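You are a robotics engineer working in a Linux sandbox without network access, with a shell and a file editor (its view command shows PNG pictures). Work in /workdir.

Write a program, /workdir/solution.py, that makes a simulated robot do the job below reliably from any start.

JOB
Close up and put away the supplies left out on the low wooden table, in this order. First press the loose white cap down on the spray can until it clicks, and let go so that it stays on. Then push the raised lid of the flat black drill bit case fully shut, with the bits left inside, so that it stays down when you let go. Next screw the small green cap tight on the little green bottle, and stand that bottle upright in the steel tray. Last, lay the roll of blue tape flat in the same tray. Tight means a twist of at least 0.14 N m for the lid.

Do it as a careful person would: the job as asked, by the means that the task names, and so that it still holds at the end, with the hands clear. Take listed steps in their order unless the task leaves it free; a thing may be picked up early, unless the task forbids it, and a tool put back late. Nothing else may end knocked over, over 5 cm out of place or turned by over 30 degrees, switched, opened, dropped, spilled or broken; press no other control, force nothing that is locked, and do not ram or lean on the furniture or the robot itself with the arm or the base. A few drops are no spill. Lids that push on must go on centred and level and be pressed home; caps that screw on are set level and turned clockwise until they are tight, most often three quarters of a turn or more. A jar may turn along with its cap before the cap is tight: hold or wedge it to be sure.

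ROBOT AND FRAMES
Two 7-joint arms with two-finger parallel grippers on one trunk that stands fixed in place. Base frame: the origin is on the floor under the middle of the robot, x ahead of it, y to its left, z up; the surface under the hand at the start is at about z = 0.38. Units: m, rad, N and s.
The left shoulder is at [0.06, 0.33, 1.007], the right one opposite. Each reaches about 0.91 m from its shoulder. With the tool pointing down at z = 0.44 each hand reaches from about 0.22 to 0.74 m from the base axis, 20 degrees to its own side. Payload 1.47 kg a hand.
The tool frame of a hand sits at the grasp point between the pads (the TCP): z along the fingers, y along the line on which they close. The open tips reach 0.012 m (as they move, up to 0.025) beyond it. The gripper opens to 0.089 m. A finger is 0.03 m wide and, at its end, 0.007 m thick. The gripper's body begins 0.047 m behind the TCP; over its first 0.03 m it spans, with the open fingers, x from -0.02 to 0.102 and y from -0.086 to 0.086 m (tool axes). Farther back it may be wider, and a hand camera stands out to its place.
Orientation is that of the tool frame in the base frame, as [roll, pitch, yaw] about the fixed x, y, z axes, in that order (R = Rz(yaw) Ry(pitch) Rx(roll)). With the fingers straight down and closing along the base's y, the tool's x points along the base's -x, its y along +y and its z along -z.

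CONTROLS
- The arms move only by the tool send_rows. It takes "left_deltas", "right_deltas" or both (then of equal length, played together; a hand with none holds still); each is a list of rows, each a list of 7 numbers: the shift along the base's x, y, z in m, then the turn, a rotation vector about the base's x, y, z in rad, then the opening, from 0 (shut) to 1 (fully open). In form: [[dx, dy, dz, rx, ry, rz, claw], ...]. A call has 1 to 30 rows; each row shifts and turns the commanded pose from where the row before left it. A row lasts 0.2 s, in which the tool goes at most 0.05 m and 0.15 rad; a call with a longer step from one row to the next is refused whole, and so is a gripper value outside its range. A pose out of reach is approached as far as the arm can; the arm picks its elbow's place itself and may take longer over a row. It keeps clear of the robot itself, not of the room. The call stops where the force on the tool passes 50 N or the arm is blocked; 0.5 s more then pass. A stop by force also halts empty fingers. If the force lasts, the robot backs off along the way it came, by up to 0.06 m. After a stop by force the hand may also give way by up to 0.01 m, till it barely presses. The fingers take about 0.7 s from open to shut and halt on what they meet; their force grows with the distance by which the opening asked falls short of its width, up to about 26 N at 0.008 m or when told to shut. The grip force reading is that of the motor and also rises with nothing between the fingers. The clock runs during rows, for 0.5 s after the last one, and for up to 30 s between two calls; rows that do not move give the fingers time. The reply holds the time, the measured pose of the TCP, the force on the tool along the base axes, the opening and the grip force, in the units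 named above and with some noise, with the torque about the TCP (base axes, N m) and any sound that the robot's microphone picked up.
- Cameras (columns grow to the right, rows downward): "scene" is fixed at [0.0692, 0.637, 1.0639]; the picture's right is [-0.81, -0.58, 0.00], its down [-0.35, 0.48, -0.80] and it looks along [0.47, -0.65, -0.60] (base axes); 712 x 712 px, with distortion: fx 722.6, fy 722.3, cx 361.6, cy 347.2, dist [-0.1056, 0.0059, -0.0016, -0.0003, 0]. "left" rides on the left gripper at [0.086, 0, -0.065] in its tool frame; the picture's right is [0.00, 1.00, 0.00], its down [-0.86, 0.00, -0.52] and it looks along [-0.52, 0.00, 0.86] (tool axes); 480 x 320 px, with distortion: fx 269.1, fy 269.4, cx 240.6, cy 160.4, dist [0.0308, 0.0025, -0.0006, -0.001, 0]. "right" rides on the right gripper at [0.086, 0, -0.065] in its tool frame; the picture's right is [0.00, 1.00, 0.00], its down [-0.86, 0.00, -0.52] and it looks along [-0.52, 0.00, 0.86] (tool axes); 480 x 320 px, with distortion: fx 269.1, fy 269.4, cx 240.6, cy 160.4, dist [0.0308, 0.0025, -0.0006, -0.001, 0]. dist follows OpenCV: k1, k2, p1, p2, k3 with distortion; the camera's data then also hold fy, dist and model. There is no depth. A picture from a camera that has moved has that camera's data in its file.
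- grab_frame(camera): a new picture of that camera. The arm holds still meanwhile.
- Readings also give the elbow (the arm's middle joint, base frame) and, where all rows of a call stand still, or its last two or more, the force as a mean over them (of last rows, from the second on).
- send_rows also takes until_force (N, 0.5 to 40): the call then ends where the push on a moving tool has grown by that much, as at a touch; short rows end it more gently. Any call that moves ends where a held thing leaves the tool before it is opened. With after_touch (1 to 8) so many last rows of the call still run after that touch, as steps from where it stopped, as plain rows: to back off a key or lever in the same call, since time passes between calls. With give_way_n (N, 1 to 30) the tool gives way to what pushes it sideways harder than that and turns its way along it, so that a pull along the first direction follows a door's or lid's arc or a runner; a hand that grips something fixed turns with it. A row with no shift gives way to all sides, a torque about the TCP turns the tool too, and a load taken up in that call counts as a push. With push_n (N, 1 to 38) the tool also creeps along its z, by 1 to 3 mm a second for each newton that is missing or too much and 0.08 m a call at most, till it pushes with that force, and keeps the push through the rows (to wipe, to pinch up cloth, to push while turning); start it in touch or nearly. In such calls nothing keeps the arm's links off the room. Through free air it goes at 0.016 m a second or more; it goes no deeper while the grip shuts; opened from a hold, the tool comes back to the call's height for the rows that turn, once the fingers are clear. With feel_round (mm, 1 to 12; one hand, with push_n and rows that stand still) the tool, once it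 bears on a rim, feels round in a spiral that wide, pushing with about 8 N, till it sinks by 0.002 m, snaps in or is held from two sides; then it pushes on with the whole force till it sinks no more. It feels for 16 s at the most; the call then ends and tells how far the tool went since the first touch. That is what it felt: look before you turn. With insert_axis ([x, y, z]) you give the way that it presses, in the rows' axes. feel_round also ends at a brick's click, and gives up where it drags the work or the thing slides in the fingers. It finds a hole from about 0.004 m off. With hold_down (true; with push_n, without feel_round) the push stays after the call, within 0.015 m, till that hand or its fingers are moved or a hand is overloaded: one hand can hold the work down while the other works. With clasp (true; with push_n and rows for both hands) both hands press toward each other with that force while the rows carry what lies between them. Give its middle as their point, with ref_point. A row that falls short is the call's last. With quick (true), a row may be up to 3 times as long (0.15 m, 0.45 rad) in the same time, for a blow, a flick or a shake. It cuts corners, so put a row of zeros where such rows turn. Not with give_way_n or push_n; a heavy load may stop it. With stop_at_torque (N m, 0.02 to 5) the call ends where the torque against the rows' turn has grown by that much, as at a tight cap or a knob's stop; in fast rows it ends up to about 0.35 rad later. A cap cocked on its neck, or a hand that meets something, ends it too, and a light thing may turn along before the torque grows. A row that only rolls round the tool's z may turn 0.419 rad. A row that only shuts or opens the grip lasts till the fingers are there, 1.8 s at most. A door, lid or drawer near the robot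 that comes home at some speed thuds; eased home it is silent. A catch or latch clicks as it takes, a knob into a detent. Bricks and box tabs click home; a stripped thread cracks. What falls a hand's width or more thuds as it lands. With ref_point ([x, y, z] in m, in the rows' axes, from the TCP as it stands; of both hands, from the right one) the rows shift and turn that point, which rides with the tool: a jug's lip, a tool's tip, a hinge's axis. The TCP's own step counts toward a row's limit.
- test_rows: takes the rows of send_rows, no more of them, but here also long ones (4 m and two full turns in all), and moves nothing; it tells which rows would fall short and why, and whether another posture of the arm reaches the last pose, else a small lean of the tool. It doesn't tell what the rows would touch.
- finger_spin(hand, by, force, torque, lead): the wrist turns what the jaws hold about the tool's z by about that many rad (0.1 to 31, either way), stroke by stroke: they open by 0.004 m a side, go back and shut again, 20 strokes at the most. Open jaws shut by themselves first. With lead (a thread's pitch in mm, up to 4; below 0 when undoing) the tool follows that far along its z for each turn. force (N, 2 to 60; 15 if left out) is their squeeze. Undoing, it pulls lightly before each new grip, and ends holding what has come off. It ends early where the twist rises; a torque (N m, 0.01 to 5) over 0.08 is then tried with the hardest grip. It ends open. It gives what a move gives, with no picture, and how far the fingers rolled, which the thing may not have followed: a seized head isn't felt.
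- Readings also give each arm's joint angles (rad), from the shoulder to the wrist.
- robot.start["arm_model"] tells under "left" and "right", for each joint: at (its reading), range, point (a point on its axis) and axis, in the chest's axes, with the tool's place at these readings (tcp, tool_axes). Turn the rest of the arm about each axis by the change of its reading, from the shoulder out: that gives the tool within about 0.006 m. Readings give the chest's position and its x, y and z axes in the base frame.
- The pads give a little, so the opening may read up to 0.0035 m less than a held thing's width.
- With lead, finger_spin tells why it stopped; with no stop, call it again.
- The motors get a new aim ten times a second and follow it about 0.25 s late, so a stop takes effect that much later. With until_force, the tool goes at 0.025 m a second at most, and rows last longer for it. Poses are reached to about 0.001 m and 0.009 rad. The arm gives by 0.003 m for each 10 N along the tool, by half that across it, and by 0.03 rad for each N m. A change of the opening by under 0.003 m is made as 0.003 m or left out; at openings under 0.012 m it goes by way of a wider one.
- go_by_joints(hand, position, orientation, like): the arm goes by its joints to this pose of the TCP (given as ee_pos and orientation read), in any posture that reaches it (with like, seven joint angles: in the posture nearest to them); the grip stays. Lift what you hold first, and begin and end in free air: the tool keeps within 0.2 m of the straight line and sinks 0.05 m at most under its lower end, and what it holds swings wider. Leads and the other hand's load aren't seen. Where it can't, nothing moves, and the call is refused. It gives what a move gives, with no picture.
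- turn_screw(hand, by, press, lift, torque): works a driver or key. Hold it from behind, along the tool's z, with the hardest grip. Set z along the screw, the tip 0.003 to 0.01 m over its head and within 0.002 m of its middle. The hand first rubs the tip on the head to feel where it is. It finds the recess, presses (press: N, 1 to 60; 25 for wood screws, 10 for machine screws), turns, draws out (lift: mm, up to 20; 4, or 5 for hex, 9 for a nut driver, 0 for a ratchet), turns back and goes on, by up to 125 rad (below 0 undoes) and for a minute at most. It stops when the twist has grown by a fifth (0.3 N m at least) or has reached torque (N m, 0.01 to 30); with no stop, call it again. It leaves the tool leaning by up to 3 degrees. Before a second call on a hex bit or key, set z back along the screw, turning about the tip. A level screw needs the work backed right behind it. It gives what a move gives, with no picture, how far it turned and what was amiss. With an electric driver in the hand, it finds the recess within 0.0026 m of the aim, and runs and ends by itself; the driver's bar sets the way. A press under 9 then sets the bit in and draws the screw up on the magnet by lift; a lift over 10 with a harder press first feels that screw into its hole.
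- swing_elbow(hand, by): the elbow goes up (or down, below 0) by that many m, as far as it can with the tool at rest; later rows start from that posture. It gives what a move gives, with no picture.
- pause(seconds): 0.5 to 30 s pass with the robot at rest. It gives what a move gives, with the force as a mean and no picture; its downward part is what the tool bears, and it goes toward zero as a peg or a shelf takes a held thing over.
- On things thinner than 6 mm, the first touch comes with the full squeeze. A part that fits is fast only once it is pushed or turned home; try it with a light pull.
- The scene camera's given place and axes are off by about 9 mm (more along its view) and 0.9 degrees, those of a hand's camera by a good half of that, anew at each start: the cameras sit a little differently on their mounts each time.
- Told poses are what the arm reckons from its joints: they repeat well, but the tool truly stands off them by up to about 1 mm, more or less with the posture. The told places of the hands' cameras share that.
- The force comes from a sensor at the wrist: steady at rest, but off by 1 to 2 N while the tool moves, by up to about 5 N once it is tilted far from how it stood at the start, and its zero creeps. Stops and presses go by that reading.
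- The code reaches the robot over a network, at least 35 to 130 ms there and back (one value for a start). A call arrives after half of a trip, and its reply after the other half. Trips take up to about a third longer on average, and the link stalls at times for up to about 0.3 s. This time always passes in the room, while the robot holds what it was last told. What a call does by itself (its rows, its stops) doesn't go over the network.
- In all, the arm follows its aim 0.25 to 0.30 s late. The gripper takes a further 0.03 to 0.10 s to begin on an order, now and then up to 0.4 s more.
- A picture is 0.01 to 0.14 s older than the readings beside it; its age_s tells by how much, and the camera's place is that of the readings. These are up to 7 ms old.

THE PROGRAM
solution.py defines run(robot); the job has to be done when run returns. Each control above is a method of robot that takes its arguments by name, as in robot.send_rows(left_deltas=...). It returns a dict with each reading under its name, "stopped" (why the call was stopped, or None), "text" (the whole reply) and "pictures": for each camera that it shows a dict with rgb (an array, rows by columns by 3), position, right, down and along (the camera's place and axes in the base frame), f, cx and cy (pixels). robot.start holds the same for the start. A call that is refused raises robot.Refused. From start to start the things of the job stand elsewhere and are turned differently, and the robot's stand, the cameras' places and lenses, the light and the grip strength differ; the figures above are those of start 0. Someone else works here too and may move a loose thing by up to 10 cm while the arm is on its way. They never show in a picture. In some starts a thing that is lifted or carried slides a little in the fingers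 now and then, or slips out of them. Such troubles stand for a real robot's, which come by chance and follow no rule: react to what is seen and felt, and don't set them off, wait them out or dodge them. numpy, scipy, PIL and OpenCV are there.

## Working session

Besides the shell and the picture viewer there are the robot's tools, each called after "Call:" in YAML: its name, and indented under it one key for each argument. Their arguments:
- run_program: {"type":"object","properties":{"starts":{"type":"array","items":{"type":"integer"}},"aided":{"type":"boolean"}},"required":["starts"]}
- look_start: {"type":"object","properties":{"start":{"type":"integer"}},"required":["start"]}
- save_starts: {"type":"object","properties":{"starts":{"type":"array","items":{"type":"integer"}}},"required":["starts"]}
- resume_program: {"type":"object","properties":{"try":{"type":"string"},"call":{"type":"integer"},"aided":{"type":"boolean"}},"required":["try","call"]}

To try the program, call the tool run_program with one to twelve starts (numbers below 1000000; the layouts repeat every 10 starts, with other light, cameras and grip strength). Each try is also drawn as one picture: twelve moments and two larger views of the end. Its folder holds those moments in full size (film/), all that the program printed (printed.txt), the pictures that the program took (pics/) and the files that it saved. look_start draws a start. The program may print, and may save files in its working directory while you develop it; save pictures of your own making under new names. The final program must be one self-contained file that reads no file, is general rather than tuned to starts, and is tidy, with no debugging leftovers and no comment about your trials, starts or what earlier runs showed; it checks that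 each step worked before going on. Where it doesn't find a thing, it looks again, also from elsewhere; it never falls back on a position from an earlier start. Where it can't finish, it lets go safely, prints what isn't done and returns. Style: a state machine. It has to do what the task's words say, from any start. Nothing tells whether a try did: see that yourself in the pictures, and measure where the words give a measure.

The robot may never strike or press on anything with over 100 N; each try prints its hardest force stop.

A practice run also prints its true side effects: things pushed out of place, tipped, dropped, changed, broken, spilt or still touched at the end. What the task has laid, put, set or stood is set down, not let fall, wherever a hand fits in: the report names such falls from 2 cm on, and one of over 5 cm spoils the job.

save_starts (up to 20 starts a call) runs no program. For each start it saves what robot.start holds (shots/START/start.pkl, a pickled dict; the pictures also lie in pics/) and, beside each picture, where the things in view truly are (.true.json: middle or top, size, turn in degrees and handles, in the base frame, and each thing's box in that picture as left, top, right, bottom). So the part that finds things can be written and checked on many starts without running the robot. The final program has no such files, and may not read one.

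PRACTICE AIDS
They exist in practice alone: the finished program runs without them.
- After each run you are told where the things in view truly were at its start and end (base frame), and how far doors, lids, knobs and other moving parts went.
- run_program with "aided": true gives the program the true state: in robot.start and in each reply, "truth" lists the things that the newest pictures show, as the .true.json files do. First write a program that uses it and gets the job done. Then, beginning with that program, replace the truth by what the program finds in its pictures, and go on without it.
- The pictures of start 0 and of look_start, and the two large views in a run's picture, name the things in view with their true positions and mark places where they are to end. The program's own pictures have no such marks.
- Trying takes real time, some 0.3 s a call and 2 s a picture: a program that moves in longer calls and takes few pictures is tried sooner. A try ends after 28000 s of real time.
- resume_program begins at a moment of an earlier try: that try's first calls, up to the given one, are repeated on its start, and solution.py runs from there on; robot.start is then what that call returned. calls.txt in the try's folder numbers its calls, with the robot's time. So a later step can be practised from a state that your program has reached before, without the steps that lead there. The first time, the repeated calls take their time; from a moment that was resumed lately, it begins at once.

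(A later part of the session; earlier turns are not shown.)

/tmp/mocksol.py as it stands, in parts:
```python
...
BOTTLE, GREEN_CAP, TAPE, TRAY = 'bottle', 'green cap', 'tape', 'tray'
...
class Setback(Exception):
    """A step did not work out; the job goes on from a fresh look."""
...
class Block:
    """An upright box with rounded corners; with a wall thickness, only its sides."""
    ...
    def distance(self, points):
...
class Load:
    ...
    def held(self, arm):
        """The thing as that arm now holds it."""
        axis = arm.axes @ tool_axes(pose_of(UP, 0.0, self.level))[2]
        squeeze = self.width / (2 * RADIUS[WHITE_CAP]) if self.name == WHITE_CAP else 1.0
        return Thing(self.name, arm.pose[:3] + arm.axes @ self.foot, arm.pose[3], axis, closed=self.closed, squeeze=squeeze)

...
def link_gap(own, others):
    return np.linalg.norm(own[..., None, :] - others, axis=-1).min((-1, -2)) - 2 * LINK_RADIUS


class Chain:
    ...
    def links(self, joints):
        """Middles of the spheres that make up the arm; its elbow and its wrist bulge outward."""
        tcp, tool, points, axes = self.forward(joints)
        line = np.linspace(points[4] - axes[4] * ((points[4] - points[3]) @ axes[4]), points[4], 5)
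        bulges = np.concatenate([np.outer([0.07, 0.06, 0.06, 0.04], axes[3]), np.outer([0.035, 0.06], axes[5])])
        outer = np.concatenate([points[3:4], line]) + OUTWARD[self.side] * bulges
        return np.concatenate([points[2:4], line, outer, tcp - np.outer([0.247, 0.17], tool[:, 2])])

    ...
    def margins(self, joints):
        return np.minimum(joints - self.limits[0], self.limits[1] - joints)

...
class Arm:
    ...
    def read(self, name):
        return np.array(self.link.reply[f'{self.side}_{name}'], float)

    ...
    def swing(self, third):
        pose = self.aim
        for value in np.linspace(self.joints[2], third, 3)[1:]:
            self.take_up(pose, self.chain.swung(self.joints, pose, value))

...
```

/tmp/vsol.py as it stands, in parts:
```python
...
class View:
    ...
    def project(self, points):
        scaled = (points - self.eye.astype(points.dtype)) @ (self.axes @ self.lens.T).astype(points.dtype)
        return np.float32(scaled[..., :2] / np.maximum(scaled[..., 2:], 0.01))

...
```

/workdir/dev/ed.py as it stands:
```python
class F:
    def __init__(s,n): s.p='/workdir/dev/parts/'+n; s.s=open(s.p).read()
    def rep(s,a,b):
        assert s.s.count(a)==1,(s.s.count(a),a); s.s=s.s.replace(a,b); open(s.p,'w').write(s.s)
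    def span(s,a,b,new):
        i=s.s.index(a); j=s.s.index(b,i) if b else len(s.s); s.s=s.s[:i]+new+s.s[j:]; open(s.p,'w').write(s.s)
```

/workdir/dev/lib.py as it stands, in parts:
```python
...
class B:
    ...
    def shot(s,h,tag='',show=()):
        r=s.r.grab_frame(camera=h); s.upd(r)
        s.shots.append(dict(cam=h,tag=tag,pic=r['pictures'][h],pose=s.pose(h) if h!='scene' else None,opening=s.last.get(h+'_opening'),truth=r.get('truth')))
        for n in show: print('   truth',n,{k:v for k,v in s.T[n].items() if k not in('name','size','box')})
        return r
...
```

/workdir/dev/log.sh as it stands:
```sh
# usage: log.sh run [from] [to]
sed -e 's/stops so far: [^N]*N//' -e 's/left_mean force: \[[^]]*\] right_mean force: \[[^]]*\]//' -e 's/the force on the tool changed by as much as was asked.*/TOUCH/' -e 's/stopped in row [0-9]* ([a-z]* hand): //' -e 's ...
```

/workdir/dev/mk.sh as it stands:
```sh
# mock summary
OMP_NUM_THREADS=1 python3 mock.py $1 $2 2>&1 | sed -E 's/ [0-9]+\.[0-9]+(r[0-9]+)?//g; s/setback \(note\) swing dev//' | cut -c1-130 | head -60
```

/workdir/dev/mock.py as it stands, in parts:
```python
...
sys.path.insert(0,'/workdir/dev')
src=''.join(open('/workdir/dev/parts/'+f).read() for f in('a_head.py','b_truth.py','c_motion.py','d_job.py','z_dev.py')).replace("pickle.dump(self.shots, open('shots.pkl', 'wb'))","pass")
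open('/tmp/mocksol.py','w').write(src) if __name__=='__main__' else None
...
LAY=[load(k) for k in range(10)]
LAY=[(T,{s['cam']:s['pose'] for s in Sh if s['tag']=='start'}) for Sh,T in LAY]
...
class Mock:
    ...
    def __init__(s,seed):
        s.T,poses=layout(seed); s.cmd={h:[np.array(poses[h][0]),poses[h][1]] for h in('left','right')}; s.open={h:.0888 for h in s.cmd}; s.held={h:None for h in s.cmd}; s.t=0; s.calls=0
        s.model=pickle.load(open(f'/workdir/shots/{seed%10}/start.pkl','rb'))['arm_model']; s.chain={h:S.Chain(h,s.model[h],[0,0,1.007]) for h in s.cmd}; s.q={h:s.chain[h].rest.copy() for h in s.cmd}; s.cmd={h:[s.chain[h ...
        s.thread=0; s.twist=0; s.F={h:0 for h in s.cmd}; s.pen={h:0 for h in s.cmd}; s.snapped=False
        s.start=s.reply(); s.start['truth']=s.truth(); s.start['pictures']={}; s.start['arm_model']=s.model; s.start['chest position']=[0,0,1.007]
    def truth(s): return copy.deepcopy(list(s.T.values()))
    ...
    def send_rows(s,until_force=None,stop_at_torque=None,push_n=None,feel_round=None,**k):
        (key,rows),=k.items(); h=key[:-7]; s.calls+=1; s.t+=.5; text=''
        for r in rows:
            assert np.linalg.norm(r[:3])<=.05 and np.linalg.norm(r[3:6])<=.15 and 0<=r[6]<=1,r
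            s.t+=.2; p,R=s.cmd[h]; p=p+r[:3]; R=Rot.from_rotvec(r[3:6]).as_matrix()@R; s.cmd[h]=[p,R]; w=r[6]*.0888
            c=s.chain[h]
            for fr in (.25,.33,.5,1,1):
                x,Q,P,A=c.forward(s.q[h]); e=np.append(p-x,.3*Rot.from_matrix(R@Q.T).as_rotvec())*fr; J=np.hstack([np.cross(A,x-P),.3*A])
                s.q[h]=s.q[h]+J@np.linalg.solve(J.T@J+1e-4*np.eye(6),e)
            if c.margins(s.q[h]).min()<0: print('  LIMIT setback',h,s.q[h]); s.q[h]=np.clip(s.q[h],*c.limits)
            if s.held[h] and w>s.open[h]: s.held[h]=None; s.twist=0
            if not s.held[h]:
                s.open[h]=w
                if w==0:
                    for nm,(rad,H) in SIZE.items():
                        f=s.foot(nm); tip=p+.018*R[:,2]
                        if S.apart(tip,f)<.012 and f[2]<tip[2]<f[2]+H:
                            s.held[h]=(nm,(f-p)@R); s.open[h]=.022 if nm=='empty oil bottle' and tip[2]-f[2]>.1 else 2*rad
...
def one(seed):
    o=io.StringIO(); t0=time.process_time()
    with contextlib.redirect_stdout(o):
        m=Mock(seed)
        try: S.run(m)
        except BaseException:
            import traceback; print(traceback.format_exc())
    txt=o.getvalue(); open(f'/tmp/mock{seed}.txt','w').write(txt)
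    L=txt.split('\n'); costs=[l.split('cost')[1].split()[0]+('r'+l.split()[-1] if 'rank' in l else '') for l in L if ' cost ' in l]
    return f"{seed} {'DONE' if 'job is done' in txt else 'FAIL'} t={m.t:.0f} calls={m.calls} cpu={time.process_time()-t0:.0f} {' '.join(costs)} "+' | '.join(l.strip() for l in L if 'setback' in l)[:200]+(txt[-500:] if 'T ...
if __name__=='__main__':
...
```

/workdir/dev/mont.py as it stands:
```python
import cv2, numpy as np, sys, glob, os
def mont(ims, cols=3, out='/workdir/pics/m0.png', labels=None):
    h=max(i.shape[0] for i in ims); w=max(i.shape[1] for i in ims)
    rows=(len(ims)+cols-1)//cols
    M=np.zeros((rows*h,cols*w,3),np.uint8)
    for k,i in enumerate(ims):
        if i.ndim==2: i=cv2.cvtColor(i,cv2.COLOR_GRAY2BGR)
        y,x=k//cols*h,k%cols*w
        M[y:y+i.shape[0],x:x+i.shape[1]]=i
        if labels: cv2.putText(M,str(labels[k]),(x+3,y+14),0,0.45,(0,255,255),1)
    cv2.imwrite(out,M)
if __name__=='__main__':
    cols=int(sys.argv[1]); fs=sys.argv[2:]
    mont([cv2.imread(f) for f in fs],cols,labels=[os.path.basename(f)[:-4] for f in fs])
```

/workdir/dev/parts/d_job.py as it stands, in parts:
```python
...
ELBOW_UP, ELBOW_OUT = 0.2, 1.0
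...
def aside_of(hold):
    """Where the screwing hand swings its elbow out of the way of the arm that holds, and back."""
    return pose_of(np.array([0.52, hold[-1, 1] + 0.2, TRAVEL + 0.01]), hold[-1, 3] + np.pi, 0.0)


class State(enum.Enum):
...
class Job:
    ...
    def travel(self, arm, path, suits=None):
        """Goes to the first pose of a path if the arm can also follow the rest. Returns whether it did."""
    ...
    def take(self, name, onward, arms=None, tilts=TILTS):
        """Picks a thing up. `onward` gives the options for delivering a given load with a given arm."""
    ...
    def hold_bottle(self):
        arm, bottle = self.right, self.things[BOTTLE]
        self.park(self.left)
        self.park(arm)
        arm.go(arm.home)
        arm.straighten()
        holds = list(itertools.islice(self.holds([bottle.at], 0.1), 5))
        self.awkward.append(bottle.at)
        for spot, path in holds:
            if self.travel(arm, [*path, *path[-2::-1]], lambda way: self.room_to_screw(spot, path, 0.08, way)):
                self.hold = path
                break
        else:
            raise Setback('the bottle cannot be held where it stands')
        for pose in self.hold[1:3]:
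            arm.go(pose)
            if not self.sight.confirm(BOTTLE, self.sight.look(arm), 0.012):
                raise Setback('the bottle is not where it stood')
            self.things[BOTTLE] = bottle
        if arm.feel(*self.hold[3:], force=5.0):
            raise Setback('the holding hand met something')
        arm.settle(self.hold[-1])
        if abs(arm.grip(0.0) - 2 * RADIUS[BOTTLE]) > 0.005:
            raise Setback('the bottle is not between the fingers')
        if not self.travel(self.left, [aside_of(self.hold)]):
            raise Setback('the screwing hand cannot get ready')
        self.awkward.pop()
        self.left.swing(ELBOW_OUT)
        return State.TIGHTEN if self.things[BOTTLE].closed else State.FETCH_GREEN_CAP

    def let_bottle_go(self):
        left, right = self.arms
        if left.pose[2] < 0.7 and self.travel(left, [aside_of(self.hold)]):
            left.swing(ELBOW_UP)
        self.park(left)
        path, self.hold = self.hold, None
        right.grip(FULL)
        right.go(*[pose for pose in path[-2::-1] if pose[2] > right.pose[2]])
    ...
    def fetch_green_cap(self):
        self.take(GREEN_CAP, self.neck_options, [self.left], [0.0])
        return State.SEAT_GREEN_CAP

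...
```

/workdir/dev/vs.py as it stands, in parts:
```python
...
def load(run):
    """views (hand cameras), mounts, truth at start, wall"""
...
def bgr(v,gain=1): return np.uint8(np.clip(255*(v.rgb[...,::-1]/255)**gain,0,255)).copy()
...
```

View /workdir/pics/m0.png

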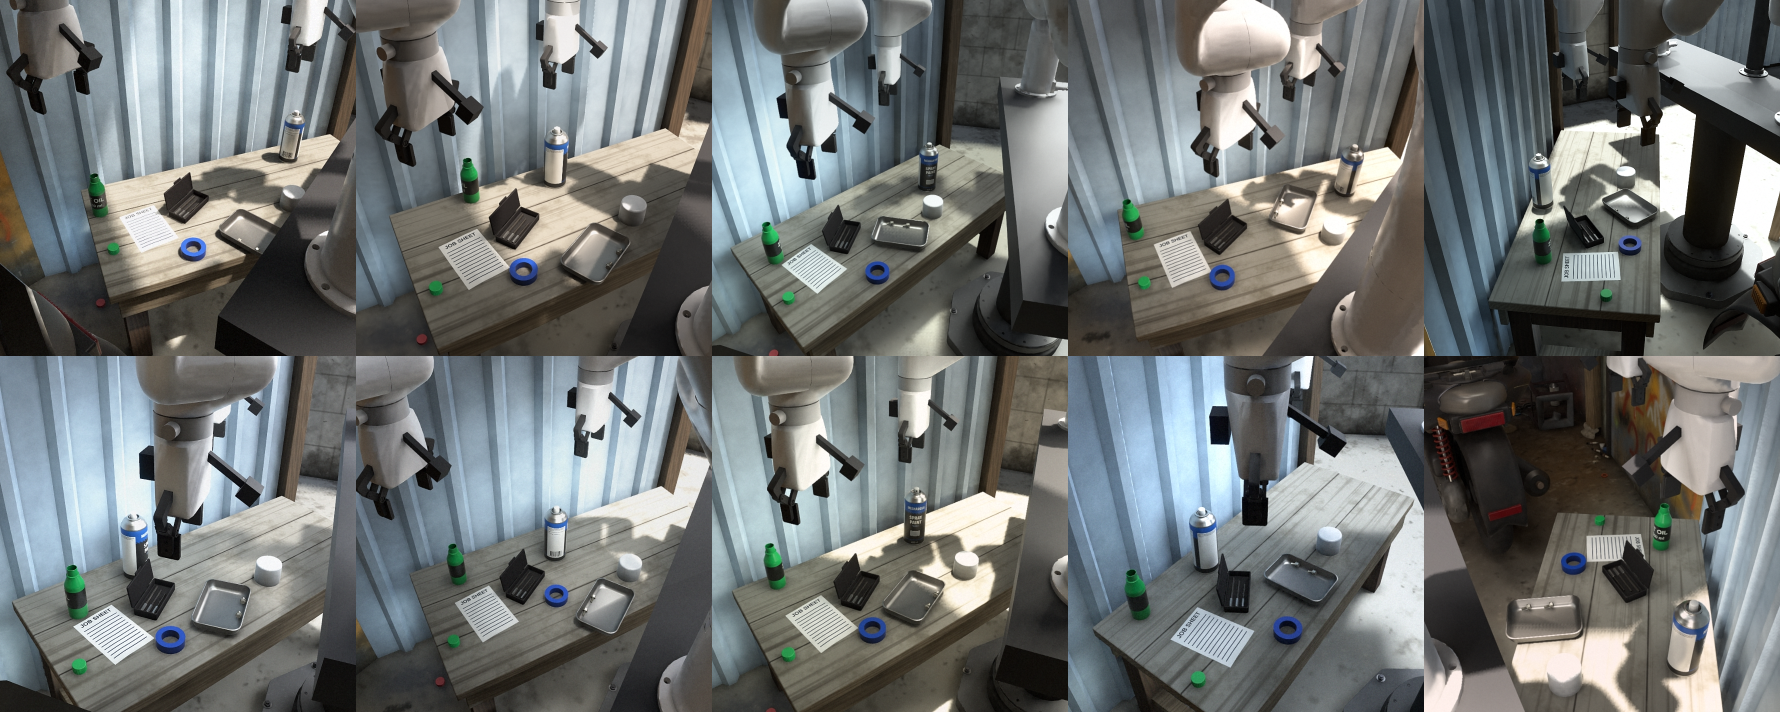

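```bash
cd /workdir/dev && cat > t17.py <<'E'
from vs import *
import glob
ims=[]
for run,hook in (('025_start48',(0.35,0.44,0.724)),('025_start49',(0.35,0.64,0.724))):
    V,M,T,wall=load(run)
    for i,v in enumerate(V):
        if v.cam!='left': continue
        p=v.project(np.array([hook]))[0]
        d=np.array(hook)-v.eye
        if 0<p[0]<480 and -20<p[1]<320 and d@np.array(v.shot['pic']['along'])>0:
            im=bgr(v,0.6); 
            for dz,c in ((0,(0,0,255)),(0.1,(0,255,0))):
                q=v.project(np.array([hook])+[0,0,dz])[0]; cv2.circle(im,tuple(np.int32(q)),3,c,-1)
            cv2.putText(im,f'{run} {i} {np.round(v.eye,2)}',(5,15),0,.45,(0,255,255)); ims.append(im)
print(len(ims))
s=pickle.load(open('/workdir/shots/9/start.pkl','rb'))['pictures']['scene']
im=np.uint8(255*(s['rgb'][...,::-1]/255)**0.55).copy()
def pr(P):
    d=np.array(P)-s['position']; return (int(s['cx']+s['f']*(d@s['right'])/(d@s['along'])),int(s['cy']+s['f']*(d@s['down'])/(d@s['along'])))
for z in (0.62,0.724,0.82):
    cv2.circle(im,pr((0.35,0.64,z)),3,(0,255,0),-1)
cv2.imwrite('/workdir/pics/m1.png',cv2.resize(im[:400,:400],(800,800)))
ims=ims[:6]+[np.zeros_like(ims[0])]*(6-len(ims[:6]))
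cv2.imwrite('/workdir/pics/m0.png',np.vstack([np.hstack(ims[:3]),np.hstack(ims[3:6])]))
E
python3 t17.py 2>&1 | tail -5
```

```text
Traceback (most recent call last):
  File "/workdir/dev/t17.py", line 23, in <module>
    ims=ims[:6]+[np.zeros_like(ims[0])]*(6-len(ims[:6]))
                               ~~~^^^
IndexError: list index out of range
```

View /workdir/pics/m0.png

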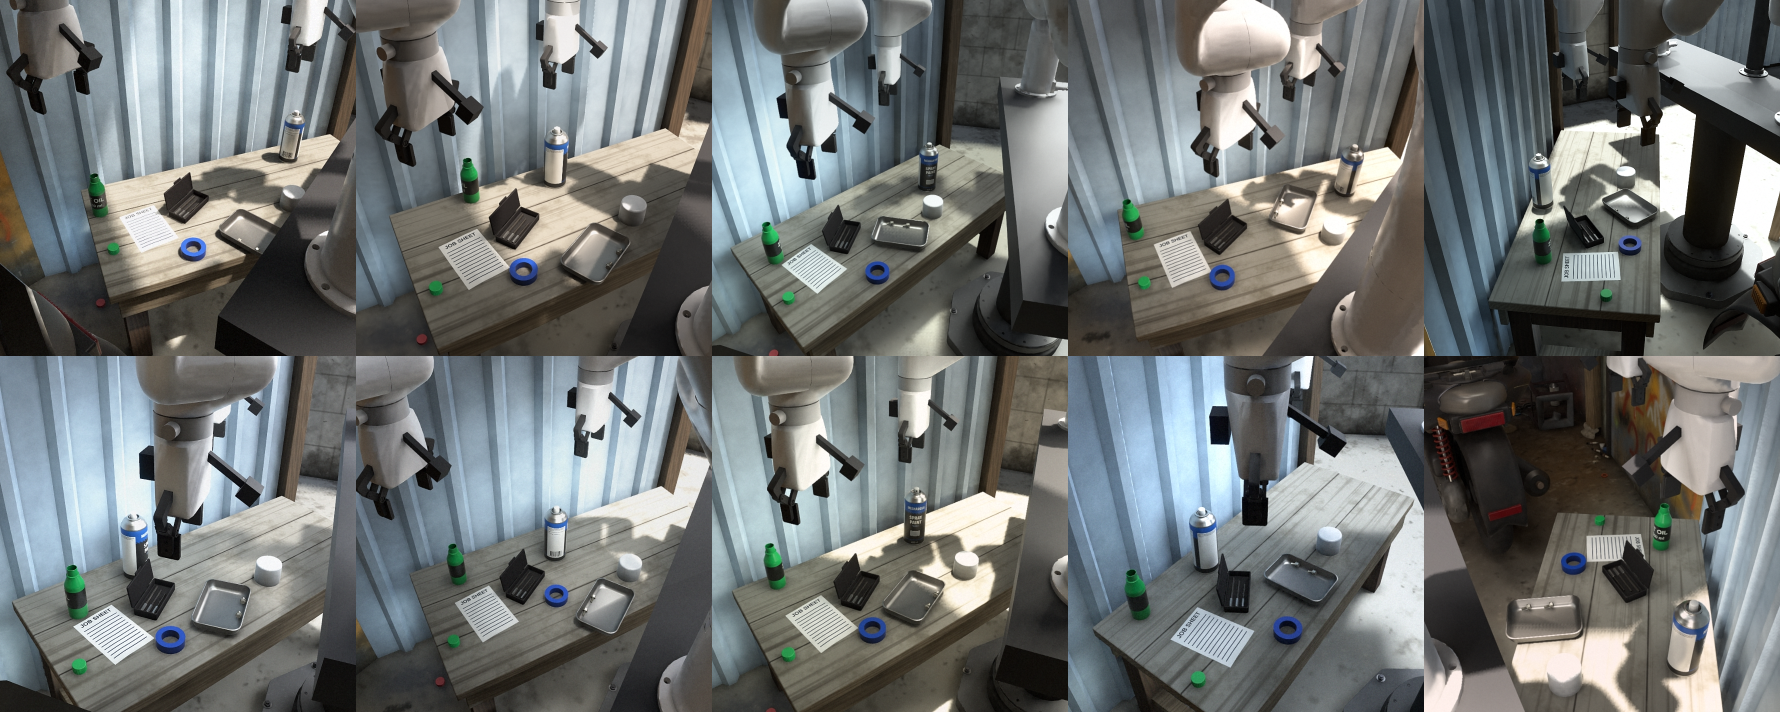

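View /workdir/pics/m1.png

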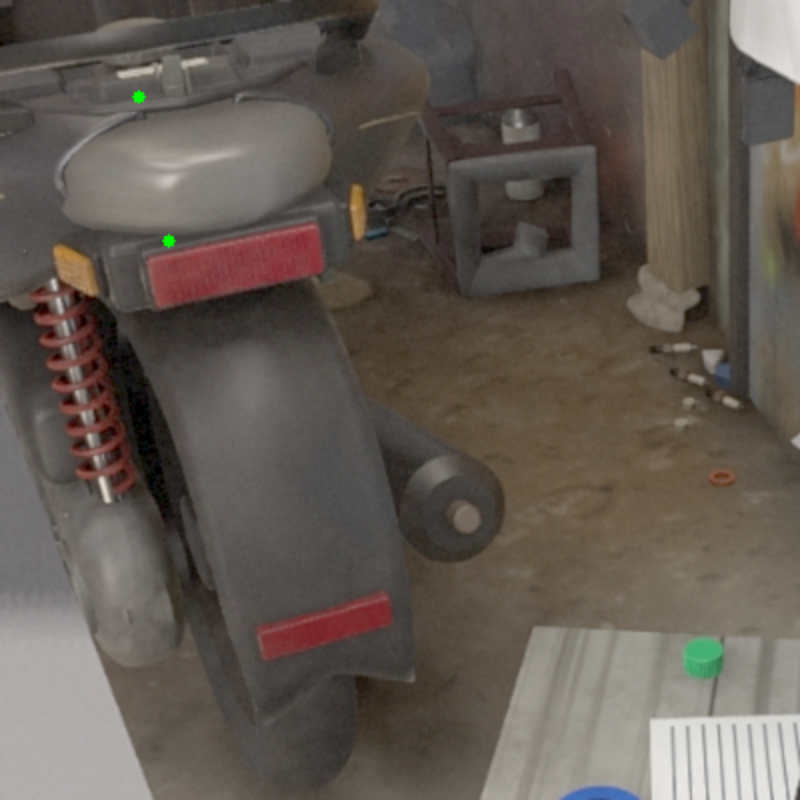

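```bash
cd /workdir/dev && cp parts/d_job.py /tmp/d_job_before.py && python3 - <<'E'
from ed import F
f=F('d_job.py')
f.rep("""        if not self.travel(self.left, [aside_of(self.hold)]):
            raise Setback('the screwing hand cannot get ready')
        self.awkward.pop()
        self.left.swing(ELBOW_OUT)
        return State.TIGHTEN if self.things[BOTTLE].closed else State.FETCH_GREEN_CAP
""","""        self.awkward.pop()
        if not self.things[BOTTLE].closed:
            return State.FETCH_GREEN_CAP
        self.elbow_out()
        return State.TIGHTEN

    def elbow_out(self):
        if not self.travel(self.left, [aside_of(self.hold)]):
            raise Setback('the screwing hand cannot get ready')
        self.left.swing(ELBOW_OUT)
""")
f.rep("""        self.take(GREEN_CAP, self.neck_options, [self.left], [0.0])
""","""        self.take(GREEN_CAP, lambda arm, load: [(0.0, arm, aside_of(self.hold)[None])], [self.left], [0.0])
        self.elbow_out()
""")
s=open('mock.py').read()
s=s.replace("            if c.margins(s.q[h]).min()<0:","""            if h=='left':
                cap=s.cap0; L=c.links(s.q[h]); g=S.Block(np.array([cap[0]-.22,cap[1]+.31+.3,.41]),(.13,.3,.41)).distance(L).min()-.052
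                if g<s.scoot[0]: s.scoot=(g,s.t)
            if s.held['right'] and s.held['right'][0]=='empty oil bottle' and h=='left':
                s.armgap=min(s.armgap,S.link_gap(c.links(s.q[h]),s.chain['right'].links(s.q['right'])))
            if c.margins(s.q[h]).min()<0:""")
s=s.replace("        s.thread=0; s.twist=0;","        s.cap0=LAY[seed%10][0]['gcap']['centre']; s.scoot=(9,0); s.armgap=9\n        s.thread=0; s.twist=0;")
s=s.replace("calls={m.calls} cpu","scoot={1000*m.scoot[0]:.0f}@{m.scoot[1]:.0f} arms={1000*m.armgap:.0f} calls={m.calls} cpu")
open('mock.py','w').write(s)
E
cp parts/d_job.py /tmp/d_job_after.py; cp /tmp/d_job_before.py parts/d_job.py; sh mk.sh 0 10; cp /tmp/d_job_after.py parts/d_job.py; echo; sh mk.sh 0 30
```

```text
0 DONE t=288 scoot=25@138 arms=38 calls=171 cpu=9 
1 DONE t=289 scoot=18@138 arms=35 calls=169 cpu=9 
2 DONE t=285 scoot=54@136 arms=61 calls=171 cpu=8 
3 DONE t=301 scoot=53@138 arms=46 calls=171 cpu=11 
4 DONE t=300 scoot=31@150 arms=46 calls=179 cpu=8 
5 DONE t=281 scoot=14@133 arms=32 calls=159 cpu=8 
6 DONE t=282 scoot=7@134 arms=39 calls=171 cpu=8 
7 DONE t=284 scoot=56@132 arms=71 calls=170 cpu=10 
8 DONE t=276 scoot=-27@131 arms=34 calls=162 cpu=8 
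9 DONE t=295 scoot=24@140 arms=32 calls=170 cpu=8 

0 DONE t=287 scoot=154@106 arms=38 calls=171 cpu=10 
1 DONE t=288 scoot=148@141 arms=35 calls=168 cpu=10 
2 DONE t=283 scoot=175@127 arms=45 calls=171 cpu=8 
3 DONE t=300 scoot=189@140 arms=46 calls=171 cpu=12 
4 DONE t=299 scoot=151@153 arms=46 calls=178 cpu=9 
5 DONE t=280 scoot=142@134 arms=32 calls=158 cpu=8 
6 DONE t=282 scoot=103@139 arms=39 calls=170 cpu=9 
7 DONE t=283 scoot=192@118 arms=71 calls=170 cpu=11 
8 DONE t=273 scoot=71@160 arms=34 calls=161 cpu=9 
9 DONE t=293 scoot=174@129 arms=32 calls=170 cpu=8 
10 DONE t=338 scoot=154@162 arms=38 calls=195 cpu=20 setback: no clear way to the spray can
11 DONE t=291 scoot=148@142 arms=35 calls=172 cpu=10 
12 DONE t=282 scoot=175@126 arms=45 calls=171 cpu=8 
13 DONE t=293 scoot=193@119 arms=69 calls=170 cpu=9 
14 DONE t=276 scoot=142@136 arms=46 calls=170 cpu=8 
15 DONE t=283 scoot=141@139 arms=36 calls=162 cpu=9 
16 DONE t=281 scoot=103@139 arms=39 calls=170 cpu=9 
17 DONE t=284 scoot=192@118 arms=71 calls=171 cpu=10 
18 DONE t=272 scoot=71@160 arms=32 calls=161 cpu=13 
19 DONE t=294 scoot=176@129 arms=32 calls=170 cpu=9 
20 DONE t=280 scoot=113@142 arms=46 calls=164 cpu=8 
21 DONE t=293 scoot=112@142 arms=47 calls=171 cpu=9 
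22 DONE t=275 scoot=163@133 arms=66 calls=169 cpu=7 
23 DONE t=284 scoot=187@120 arms=45 calls=170 cpu=10 
24 DONE t=275 scoot=149@131 arms=32 calls=170 cpu=9 
25 DONE t=323 scoot=101@275 arms=46 calls=187 cpu=22 setback: no clear way to the spray can
26 DONE t=274 scoot=137@139 arms=44 calls=167 cpu=8 
27 DONE t=279 scoot=170@129 arms=38 calls=168 cpu=8 
28 DONE t=275 scoot=66@157 arms=37 calls=161 cpu=10 
29 DONE t=290 scoot=182@125 arms=31 calls=168 cpu=8 
```

```bash
cd /workdir/dev && sh log.sh 025_start41 352 385 | cut -c1-170; sed -n 50,90p vs.py; cat mont.py; cat parts/b_shapes.py
```

```text
352 l 307.4 [0.4314,0.1193,0.4051] yaw 0.00 tilt 0.00 F [0.3,-0.3,-0.2] Tz -0.01 o 0.086 q [0.4,1.4,-0.0,1.7,-0.6,-0.0,-2.1]
353 l 309.1 [0.4315,0.1193,0.4051] yaw 0.00 tilt 0.00 F [0.4,-0.4,-0.2] Tz -0.01 o 0.0619 q [0.4,1.4,-0.0,1.7,-0.6,-0.0,-2.1]
354 look 43
355 HELD tape 0.74 [0.2 0.6 0. ] lean -0.00 true [-1.7  0.7  0.5] tilt 0
356 l 310.2 [0.4317,0.1203,0.4296] yaw 0.00 tilt 0.00 F [0.2,-0.2,-0.5] Tz -0.02 o 0.0619 q [0.4,1.3,-0.0,1.8,-0.7,-0.0,-2.1]
357 look 44
358 HELD tape 0.70 [-0.3 -0.2  0.6] lean -0.00 true [-2.2 -1.   0. ] tilt 0
359 try tray left cost 11.92 [0.3208 0.0248 0.4085 0.6    0.    ]
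360 l 311.7 [0.4319,0.1204,0.4598] yaw 0.00 tilt 0.00 F [0.3,-0.6,-0.2] Tz -0.02 o 0.0619 q [0.4,1.2,-0.0,1.9,-0.7,-0.0,-2.1]
361 l 313.6 [0.3199,0.0239,0.4591] yaw 0.60 tilt 0.01 F [0.2,-0.3,-0.5] Tz -0.01 o 0.0619 q [0.9,1.2,-0.0,2.0,-0.3,-0.1,-1.4]
362 l 314.4 [0.321,0.024,0.4479] yaw 0.60 tilt 0.01 F [0.6,-0.4,-0.1] Tz -0.01 o 0.0619 q [0.9,1.3,-0.0,2.0,-0.3,-0.1,-1.4]
363 look 45
364 HELD tape 0.68 [-0.3  0.1 -0.5] lean -0.00 true [-1.1 -0.  -0.9] tilt 0
365 SEE tray reach 0.012 [ 0.3127 -0.0011  0.38  ] yaw 1.47  [0.42] err [1.7 1.9]
366 SEE tray reach 0.15 [ 0.413  -0.0455  0.38  ] yaw 3.02  [0.37] err [102.  -42.5]
367 l 318.5 [0.3211,0.0266,0.4384] yaw 0.60 tilt 0.01 F [0.4,-0.4,-0.1] Tz -0.01 o 0.0619 q [0.9,1.3,-0.0,2.0,-0.3,-0.1,-1.4]
368 look 46
369 HELD tape 0.68 [-0.2  0.   0.1] lean -0.00 true [-1.2 -0.6  0.2] tilt 0
370 SEE tray reach 0.008 [ 0.3121 -0.0014  0.38  ] yaw 1.46  [0.43] err [1.1 1.6]
371 l 319.5 [0.3204,0.0256,0.4384] yaw 0.60 tilt 0.01 F [0.4,-0.4,-0.1] Tz -0.01 o 0.0619 q [0.9,1.3,-0.0,2.0,-0.3,-0.1,-1.4]
372 l 321.7 [0.3201,0.0259,0.4088] yaw 0.60 tilt 0.01 F [0.1,-0.5,0.3] Tz -0.01 o 0.0619 q [0.9,1.4,-0.0,1.9,-0.3,-0.1,-1.4] TOUCH
373 lowered True height -0.2
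374 l 322.7 [0.32,0.026,0.4088] yaw 0.60 tilt 0.01 F [0.3,-0.5,0.0] Tz -0.01 o 0.0692 q [0.9,1.4,-0.0,1.9,-0.3,-0.1,-1.4]
375 l 323.8 [0.3195,0.0262,0.4787] yaw 0.60 tilt 0.01 F [0.3,-0.2,0.2] Tz -0.01 o 0.0692 q [0.9,1.2,-0.0,2.1,-0.3,-0.1,-1.4]
376 l 324.8 [0.3194,0.0263,0.4787] yaw 0.60 tilt 0.01 F [0.4,-0.2,0.2] Tz -0.01 o 0.0888 q [0.9,1.2,-0.0,2.1,-0.3,-0.1,-1.4]
377 look 47
378 SEE tray reach 0.012 [ 0.3119 -0.0026  0.38  ] yaw 1.45  [0.5] err [0.9 0.4]
379 SEE tape reach 0.012 [0.3197 0.0261 0.384 ]   [0.8] err [0.7 0.1]
380 check
381 l 326.9 [0.3205,0.0268,0.64] yaw 0.60 tilt 0.01 F [0.3,-0.5,0.0] Tz -0.02 o 0.0888 q [0.7,0.6,0.1,2.4,-0.3,0.1,-1.4]
382 l 329.2 [0.3898,0.3,0.7804] yaw 0.46 tilt 0.00 F [0.5,-0.5,0.1] Tz -0.01 o 0.0888 q [-0.1,-0.1,0.2,2.7,0.0,0.4,-2.6]
383 l 330.4 [0.4198,0.2022,0.76] yaw 0.21 tilt 0.01 F [-0.2,-0.3,-0.4] Tz -0.01 o 0.0888 q [0.0,0.2,0.3,2.6,-0.1,0.4,-2.5]
384 take up [ 0.019  0.162  0.307  2.569 -0.14   0.424 -2.482] [-0.2153  0.2657  0.5     2.4136 -0.0519  0.6714 -2.6061]
385 l 331.5 [0.4193,0.203,0.7602] yaw 0.21 tilt 0.20 F [0.1,-0.1,-0.2] Tz -0.02 o 0.0888 q [-0.2,0.3,0.5,2.4,-0.1,0.7,-2.6]
        for k,m in pickle.load(open(f,'rb')).items(): M[k][:]=m
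        for v in V: v.sway=np.zeros(6)
    C=dict(T)
    for v in V: C.update(v.truth); v.things=things_of(C); v.T=dict(C)
    return V,M,T,wall
def crop(v,things,size=300,pad=12,gain=.7,dots=True,centre=None):
    P=np.concatenate([c for c,_ in S.parts_of(things[0])]); px=v.project(P); lo,hi=np.maximum(px.min(0),0),np.minimum(px.max(0),[480,320]); c=(lo+hi)/2; h=max(hi-lo)/2+pad; k=size/2/h
    A=np.float32([[k,0,size/2-k*c[0]],[0,k,size/2-k*c[1]]]); im=cv2.warpAffine(bgr(v,gain),A,(size,size),flags=cv2.INTER_CUBIC)
    for th,col in zip(things,[(0,0,255),(0,255,255),(255,0,255)]*3):
        if dots:
            for q in v.project(S.outline(v,S.parts_of(th),110)[0]): cv2.circle(im,np.int32((A@[*q,1])*16),14,col,-1,cv2.LINE_AA,4)
    return im
JOBS=[f'021_start{k}' for k in (20,21,26,27,28,29)]+[f'020_start{k}' for k in (25,)]+[f'018_start{k}' for k in (22,23,24)]+[f'015_start{k}' for k in (0,1,2,3,4,6,7,8,9)]+['014_start5']
def others(v,n): return [t for k,t in v.things.items() if k not in(n,S.TRAY)]
import cv2, numpy as np, sys, glob, os
def mont(ims, cols=3, out='/workdir/pics/m0.png', labels=None):
    h=max(i.shape[0] for i in ims); w=max(i.shape[1] for i in ims)
    rows=(len(ims)+cols-1)//cols
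    M=np.zeros((rows*h,cols*w,3),np.uint8)
    for k,i in enumerate(ims):
        if i.ndim==2: i=cv2.cvtColor(i,cv2.COLOR_GRAY2BGR)
        y,x=k//cols*h,k%cols*w
        M[y:y+i.shape[0],x:x+i.shape[1]]=i
        if labels: cv2.putText(M,str(labels[k]),(x+3,y+14),0,0.45,(0,255,255),1)
    cv2.imwrite(out,M)
if __name__=='__main__':
    cols=int(sys.argv[1]); fs=sys.argv[2:]
    mont([cv2.imread(f) for f in fs],cols,labels=[os.path.basename(f)[:-4] for f in fs])


# ---------------------------------------------------------------- shapes

# A paint says how a surface differs from wood in brightness, greenness and blueness.
PLAIN, DARK, LIGHT, GREEN, BLUE = np.float32([[0, 0, 0], [-1, 0, 0], [0.5, 0, 0], [0, 1, 0], [0, 0, 1]])
RING = heading(np.arange(32) * np.pi / 16)
CEILING = 2.0


def lathe(paint, *rings):
    return np.concatenate([radius * RING + height * UP for radius, height in rings]), paint


def slab(paint, x, y, corner, *heights):
    rim = corner * RING + np.sign(RING + 0.01 * np.roll(RING, -8, 0)) * [x - corner, y - corner, 0]
    return np.concatenate([rim + height * UP for height in heights]), paint


def white_cap_shape(_, foot=0.0):
    top = (0.0293, foot + 0.051)
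    return [lathe(PLAIN, (0.0328, foot), (0.0317, foot + 0.048), top), lathe(PLAIN, top)]


def green_cap_shape(_, foot=0.0):
    return [lathe(GREEN, (0.0136, foot), (0.0136, foot + 0.0155)), lathe(GREEN, (0.0136, foot + 0.0155))]


def tape_shape(_):
    return [lathe(BLUE, (0.031, 0.0), (0.031, 0.019)), lathe(BLUE, (0.031, 0.019)), lathe(BLUE, (0.0183, 0.019))]


def can_shape(can):
    body = [lathe(PLAIN, (0.032, 0.0), (0.032, 0.133)), lathe(BLUE, (0.032, 0.133), (0.032, 0.147))]
    dome = [lathe(PLAIN, (0.032, 0.147), (0.0125, 0.166)), lathe(PLAIN, (0.013, 0.167)),
            lathe(PLAIN, (0.008, 0.167), (0.008, 0.177))]
    return body + (white_cap_shape(can, 0.147) if can.closed else dome)


def bottle_shape(bottle):
    body = [lathe(GREEN, (0.021, 0.0), (0.021, 0.0285)), lathe(DARK / 2, (0.021, 0.0285), (0.021, 0.0755)),
            lathe(GREEN, (0.021, 0.0755), (0.021, 0.086), (0.012, 0.11)), lathe(GREEN, (0.0135, 0.1115))]
    neck = [lathe(GREEN, (0.0105, 0.1115), (0.0105, 0.128)), lathe(GREEN + DARK, (0.0095, 0.128))]
    return body + (green_cap_shape(bottle, 0.1155) if bottle.closed else neck)


def case_shape(case):
    x, y, z = CASE_SIZE
    hinge = np.array([x, 0, z])
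    lid, _ = slab(DARK, x - 0.001, y - 0.001, 0.002, z, z + 0.005)
    lid = hinge + Rotation.from_euler('y', case.lid).apply(lid - hinge)
    return [slab(DARK, x - 0.001, y - 0.001, 0.002, 0.0, z), (lid, DARK)]


def tray_shape(_):
    return [slab(LIGHT, 0.0805, 0.0555, 0.0215, 0.0235), slab(DARK / 2, 0.0775, 0.0525, 0.0185, 0.0235)]


SHAPES = {CAN: can_shape, BOTTLE: bottle_shape, CASE: case_shape, TRAY: tray_shape, TAPE: tape_shape,
          GREEN_CAP: green_cap_shape, WHITE_CAP: white_cap_shape}


def parts_of(thing):
    """The thing as convex parts (corners, paint) in the base frame, from the bottom up."""
    turn = Rotation.align_vectors(thing.axis, UP)[0].as_matrix() @ turned(thing.yaw) * [1, thing.squeeze, 1]
    return [(thing.at + corners @ turn.T, paint) for corners, paint in SHAPES[thing.name](thing)]


def outline(view, parts, count):
    """About so many points on the edges that these parts show in a view: places, normals, steps in paint, spacing."""
    hulls = []
    for corners, _ in parts:
        pixels = view.project(corners)
        order = cv2.convexHull(pixels, returnPoints=False)[:, 0]
        order = np.append(order, order[0])
        sides = np.diff(pixels[order], axis=0)
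        way = np.append(0.0, np.cumsum(np.linalg.norm(sides, axis=1)))
        hulls.append((corners[order], pixels[order[:-1]], unit(sides[:, ::-1] * [1, -1]), way))
    spacing, rows = 0.6 * sum(way[-1] for *_, way in hulls) / count + 1e-3, []
    for k, (corners, _, normals, way) in enumerate(hulls):
        at = np.arange(spacing / 2, way[-1], spacing)
        rows.append(np.column_stack([*(np.interp(at, way, column) for column in corners.T),
                                     normals[np.searchsorted(way, at) - 1], np.full(len(at), k)]))
    rows = np.concatenate(rows)
    points, normals, own = rows[:, :3], rows[:, 3:5], rows[:, 5].astype(int)
    pixels, beyond = view.project(points), np.zeros((len(rows), 3))
    shown = np.ones(len(rows), bool)
    for k, (_, corners, sides, _) in enumerate(hulls):
        on, past = ((p @ sides.T - np.sum(corners * sides, 1)).max(1) for p in (pixels, pixels + 2 * normals))
        shown &= (own >= k) | (on > 0.5)
        beyond[(own != k) & (past < 0)] = parts[k][1]
    steps = np.array([paint for _, paint in parts])[own] - beyond
    return np.float32(points[shown]), np.float32(normals[shown]), np.float32(steps[shown]), spacing


class Matcher:
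    """Fits the shape of one thing to the edges in some views, leaving out what other things hide."""

    def __init__(self, views, others, held=False):
        self.views, self.depths = views, []
        parts = sorted((corners for other in others for corners, _ in parts_of(other)), key=lambda c: c[:, 2].max())
        for view in views:
            depth = np.full_like(view.clear, CEILING)
            for corners in parts:
                view.hide(depth, corners, CEILING - corners[:, 2].max() - 0.01)
            for corners, _ in parts_of(view.load) if view.load and not held else ():
                view.hide(depth, corners, 0.0)
            self.depths.append(depth * view.clear)

    def fits(self, thing, shifts, blur, count):
        """For each view: how much of the shifted thing's outline is borne out, how much could be, and its spacing."""
        parts, shifts = parts_of(thing), np.float32(shifts)[:, None]
        for view, depth in zip(self.views, self.depths):
            points, normals, steps, spacing = outline(view, parts, count)
            pixels = view.project(points + shifts)
            shown = sample(depth, pixels) + points[:, 2] > CEILING
            if shown.any():
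                x, y = normals.T
                edges = sample(view.edges[blur], pixels)
                fits = edges[..., 0] * (x * x - y * y) + edges[..., 1] * 2 * x * y
                painted, weights = steps.any(1), np.linalg.norm(steps, axis=1)
                inner, outer = (sample(view.tints, pixels[:, painted] + side * (1 + blur) * normals[painted]) for side in (-1, 1))
                fits[:, painted] += weights[painted] * np.tanh(np.einsum('spc,pc->sp', inner - outer, unit(steps[painted])) / 0.4)
                yield np.sum(fits * shown, 1), shown @ (1 + weights), spacing

    def scores(self, thing, shifts, blur, count):
        """How well the thing fits (at most 1) when shifted by each of these."""
        fit, most = np.zeros(len(shifts)), 0.2 * count * np.sqrt(len(self.views))
        for borne_out, shown, _ in self.fits(thing, shifts, blur, count):
            fit, most = fit + borne_out, most + shown
        return fit / most

    def guesses(self, variants, places, step, count):
        """The best few of these variants of a thing, each at its own one of these places."""
        rows, tiles = [np.zeros((0, 5))], np.floor(places[:, :2] / (24 * step)) @ [1, 1000]
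        for variant, tile in itertools.product(range(len(variants)), np.unique(tiles)):
            near = places[tiles == tile]
            scores = self.scores(replace(variants[variant], at=near.mean(0)), near - near.mean(0), COARSE, 40)
            rows.append(np.column_stack([scores, near, np.full(len(near), variant)]))
        rows, found = np.concatenate(rows), []
        while len(rows) and len(found) < count:
            best = rows[rows[:, 0].argmax()]
            found.append(replace(variants[int(best[4])], at=best[1:4]))
            rows = rows[(apart(rows[:, 1:], best[1:]) > 1.5 * step) | (np.abs(rows[:, 4] - best[4]) > 1)]
        return found

    def refined(self, thing, freedom, blurs=(3.0, 2.0, 1.5, 1.0, 0.8, 0.8)):
        """Draws the thing onto the nearest edges. Each row of `freedom` is a likely shift and turn of it."""
        done, offsets = np.zeros(len(freedom)), np.arange(-9, 9.1, 0.5, dtype=np.float32)
        for blur in blurs:
            parts, square, pull = parts_of(thing), np.eye(len(freedom)), -done
            for view, depth in zip(self.views, self.depths):
                points, normals, steps, _ = outline(view, parts, 160)
                pixels = view.project(points)
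                line = pixels[:, None] + offsets[:, None] * normals[:, None]
                tints = sample(view.tints, line)
                fall = tints[:, :-2] - tints[:, 2:]
                size = np.linalg.norm(fall, axis=-1)
                peaks = (size >= np.roll(size, 1, 1)) & (size > np.roll(size, -1, 1))
                peaks &= sample(depth, line[:, 1:-1]) + points[:, 2:] > CEILING
                agrees = np.einsum('ptc,pc->pt', unit(fall), steps)
                likely = peaks * size ** 2 / (size ** 2 + 4 * EDGE ** 2) * np.exp(agrees - offsets[1:-1] ** 2 / (2 * blur ** 2))
                likely /= likely.sum(1, keepdims=True) + 0.1
                moves = 0.01 * (freedom[:, None, :3] + np.cross(freedom[:, None, 3:], points - thing.at))
                slopes = np.sum((view.project(points + moves) - view.project(np.float64(points))) * normals, -1) / 0.01
                square = square + 0.2 * (slopes * likely.sum(1)) @ slopes.T
                pull = pull + 0.2 * slopes @ (likely @ offsets[1:-1])
            change = 1.3 * np.linalg.solve(square, pull)
            done, (shift, turn) = done + change, np.split(change @ freedom, 2)
            thing = replace(thing, at=thing.at + shift, yaw=thing.yaw + turn[2], axis=Rotation.from_rotvec(turn).apply(thing.axis))
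        return thing

    def score(self, thing):
        return self.scores(thing, np.zeros((1, 3)), FINE, 160)[0]

    def evidence(self, thing):
        """The length of edge that speaks for the thing, less what speaks against it."""
        return sum(spacing * (fit[0] - 0.35 * most[0]) for fit, most, spacing in self.fits(thing, np.zeros((1, 3)), FINE, 240))
```

```bash
cd /workdir/dev && cat parts/b_camera.py
```

```text
# ---------------------------------------------------------------- cameras

EDGE, FINE, COARSE = 0.03, 0.7, 2.0
TINTS = np.float32([[1 / 3, 1 / 3, 1 / 3], [-0.5, 1, -0.5], [-1, 0, 1]])


class View:
    """A hand camera's picture. `mount` says how far that camera truly sits from its told place.

    `tints` holds brightness, greenness and blueness, `edges` the doubled direction of each edge,
    and `clear` the pixels that the fingers leave free.
    """

    def __init__(self, picture, mount, fingers, load=None):
        self.lens = np.array([[picture['f'], 0, picture['cx']], [0, picture['fy'], picture['cy']], [0, 0, 1]])
        self.told = np.array(picture['position']), np.array([picture[k] for k in ('right', 'down', 'along')]).T
        self.mount, self.sway, self.load = mount, np.zeros(6), load
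        rgb, inside = (cv2.undistort(image.astype(np.float32), self.lens, np.array(picture['dist']))
                       for image in (picture['rgb'], np.ones(picture['rgb'].shape[:2])))
        self.rgb = rgb  #DEV
        self.tints = np.log(cv2.GaussianBlur(rgb, (0, 0), 0.7) + 12) @ TINTS.T
        self.clear = cv2.erode(np.float32(inside > 0.99), np.ones((5, 5)), borderValue=0)
        for corners in fingers:
            self.hide(self.clear, corners, 0.0)
        gx, gy = (cv2.Sobel(self.tints, -1, *order, scale=1 / 8) for order in ((1, 0), (0, 1)))
        edges = np.stack([gx * gx - gy * gy, 2 * gx * gy], -1).sum(2) / ((gx * gx + gy * gy).sum(2)[..., None] + EDGE ** 2)
        self.edges = {blur: cv2.GaussianBlur(edges, (0, 0), blur) for blur in (FINE, COARSE)}

    @property
    def eye(self):
        return self.told[0] + self.told[1] @ (self.mount + self.sway)[:3]

    @property
    def axes(self):
        return self.told[1] @ Rotation.from_rotvec((self.mount + self.sway)[3:]).as_matrix()

    def project(self, points):
        scaled = (points - self.eye.astype(points.dtype)) @ (self.axes @ self.lens.T).astype(points.dtype)
        return np.float32(scaled[..., :2] / np.maximum(scaled[..., 2:], 0.01))

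    def hide(self, mask, corners, value):
        """Marks what a convex body with these corners covers."""
        corners = corners[(corners - self.eye) @ self.axes[:, 2] > 0.01]
        if len(corners):
            hull = cv2.convexHull(np.int32(self.project(corners)))
            cv2.fillConvexPoly(mask, hull, value)
            cv2.polylines(mask, [hull], True, value, 4)

    def shift_on_table(self, points):
        """How the points seen on the table move (x, y) with each of the six errors of the camera's place."""
        rays = points - self.eye
        moves = np.concatenate([np.broadcast_to(self.axes.T, (len(rays), 3, 3)), np.cross(self.axes.T, rays[:, None])], 1)
        return np.swapaxes(moves - moves[..., 2:] * (rays / rays[:, 2:])[:, None], 1, 2)[:, :2]


def sample(image, pixels):
    """The picture's values at pixels (an array of any shape); zero outside it."""
    flat = pixels.reshape(-1, 2)
    rows = np.pad(flat, ((0, 1024 - len(flat) % 1024), (0, 0))).reshape(-1, 1024, 2)
    values = cv2.remap(image, rows, None, cv2.INTER_LINEAR)
    return values.reshape(-1, *image.shape[2:])[:len(flat)].reshape(pixels.shape[:-1] + image.shape[2:])


def table_map(step):
    """Points on the plane of the table top, all over the arms' reach."""
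    x, y = np.meshgrid(np.arange(0.1, 0.9, step), np.arange(-0.7, 0.7, step))
    return np.stack([x, y, np.full_like(x, TABLE)], -1).astype(np.float32)


def wall_line(views):
    """The heading and the distance of the wall: it looks bluer than the table that stands against it."""
    offsets, best = np.arange(0.35, 0.95, 0.003), (0.0, None)
    for yaw in np.arange(-1.4, 1.4, 0.01):
        points = np.float32(grid(offsets, np.linspace(-0.6, 0.6, 61), [TABLE]) @ turned(yaw).T).reshape(len(offsets), -1, 3)
        fit = 0.0
        for view in views:
            pixels = view.project(points)
            blue, clear = sample(view.tints, pixels)[..., 2], sample(view.clear, pixels)
            step = 2 * (blue[5:-3] - blue[3:-5]) + blue[8:] - blue[:-8]
            fit = fit + np.sum(np.tanh(step / 0.4) * clear[8:] * clear[:-8], 1)
        best = max(best, (fit.max(), (yaw, offsets[fit.argmax() + 4] + WALL_GAP)), key=lambda item: item[0])
    print('    wall', best)  #DEV
    return best[1] if best[0] > 8 * len(views) else None


def grain_matches(views, wall, reach):
    """Patches of the table top that two views both show: (views, place, shift, how sharply it is told)."""
    step, half = 0.00125, 14
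    points, maps = table_map(step), []
    for view in views:
        pixels = view.project(points)
        grey = sample(view.tints, pixels)[..., 0]
        detail = cv2.GaussianBlur(grey, (0, 0), 1.0) - cv2.GaussianBlur(grey, (0, 0), 3.5)
        detail /= np.sqrt(cv2.GaussianBlur(detail ** 2, (0, 0), 4.0) + 0.01 ** 2)
        usable = (sample(view.clear, pixels) > 0.9) & (apart(points, view.eye) < 1.3 * (view.eye[2] - TABLE))
        usable &= np.abs(points @ heading(wall[0]) - wall[1] + TABLE_DEPTH / 2) < TABLE_DEPTH / 2 + 0.01
        maps.append((detail, cv2.erode(np.uint8(usable), np.ones((2 * half + 7,) * 2), borderValue=0)))
    matches, wide = [], half + reach
    for (a, (first, in_first)), (b, (second, in_second)) in itertools.combinations(enumerate(maps), 2):
        for i, j in wide + 20 * np.argwhere((in_first & in_second)[wide:-wide:20, wide:-wide:20]):
            fit = cv2.matchTemplate(second[i - wide:i + wide, j - wide:j + wide],
                                    first[i - half:i + half, j - half:j + half], cv2.TM_CCOEFF_NORMED)
            row, column = np.unravel_index(fit[1:-1, 1:-1].argmax(), (2 * reach - 1,) * 2)
            top = fit[row:row + 3, column:column + 3]
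            cross = (top[0, 2] + top[2, 0] - top[0, 0] - top[2, 2]) / 4
            bend = [[-np.diff(top[1], 2)[0], cross], [cross, -np.diff(top[:, 1], 2)[0]]]
            if top[1, 1] > 0.6 and top.argmax() == 4 and np.linalg.det(bend) > 0:
                fine = np.linalg.solve(bend, [top[1, 2] - top[1, 0], top[2, 1] - top[0, 1]]) / 2
                shift = step * (np.array([column, row]) + 1 - reach + np.clip(fine, -1, 1))
                matches.append((a, b, points[i, j], shift, np.linalg.cholesky(bend).T / (step * np.sqrt(1.05 - top[1, 1]))))
    return [np.array(column) for column in zip(*matches)]


def calibrate(views, wall):
    """Corrects the cameras' mounts so that the grain of the table top falls together in all views."""
    count = len(views)
    shared = np.kron([[a.mount is b.mount for b in views] for a in views], np.diag([0.003 ** 2] * 3 + [0.006 ** 2] * 3))
    spread = shared + np.kron(np.eye(count), np.diag([0.0004 ** 2] * 3 + [0.0006 ** 2] * 3))
    for reach, scales in ((16, (12, 8, 5, 3, 2, 1, 1)), (5, (2, 1, 0.5, 0.5)), (3, (0.5, 0.5))):
        matches = grain_matches(views, wall, reach)
        if not matches:
            return
        first, second, places, shifts, sharpness = matches
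        slopes = np.zeros((len(places), 2, count, 6))
        for k, view in enumerate(views):
            slopes[:, :, k] = (1.0 * (first == k) - (second == k))[:, None, None] * view.shift_on_table(places)
        slopes = sharpness @ slopes.reshape(len(places), 2, -1)
        errors = np.concatenate([view.mount + view.sway for view in views])
        wanted = (sharpness @ shifts[..., None])[..., 0] + slopes @ errors
        for scale in scales:
            weights = 1 / (1 + np.sum((wanted - slopes @ errors) ** 2, 1) / scale ** 2) ** 2
            weighed = (slopes * weights[:, None, None]).reshape(-1, 6 * count).T / scale ** 2
            errors = np.linalg.solve(weighed @ slopes.reshape(-1, 6 * count) + np.linalg.inv(spread), weighed @ wanted.ravel())
        print('    calibrate', len(places), 'good %.0f' % weights.sum(), 'median %.2f' % np.median(np.linalg.norm(wanted - slopes @ errors, axis=1)))  #DEV
        for view, mount, error in zip(views, (shared @ np.linalg.solve(spread, errors)).reshape(-1, 6), errors.reshape(-1, 6)):
            view.mount[:], view.sway = mount, error - mount


def finger_corners(position, axes, width):
    """The corners of two boxes round each finger, in the base frame."""
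    tip, pad = tip_length(width), width / 2
    boxes = [grid([-0.017, 0.017], [pad - 0.002, pad + 0.011], [tip + 0.002, tip - 0.06]),
             grid([-0.02, 0.02], [pad - 0.002, pad + 0.03], [tip - 0.032, tip - 0.07])]
    return [position + (box * [1, side, 1]) @ axes.T for box in boxes for side in (-1, 1)]
```

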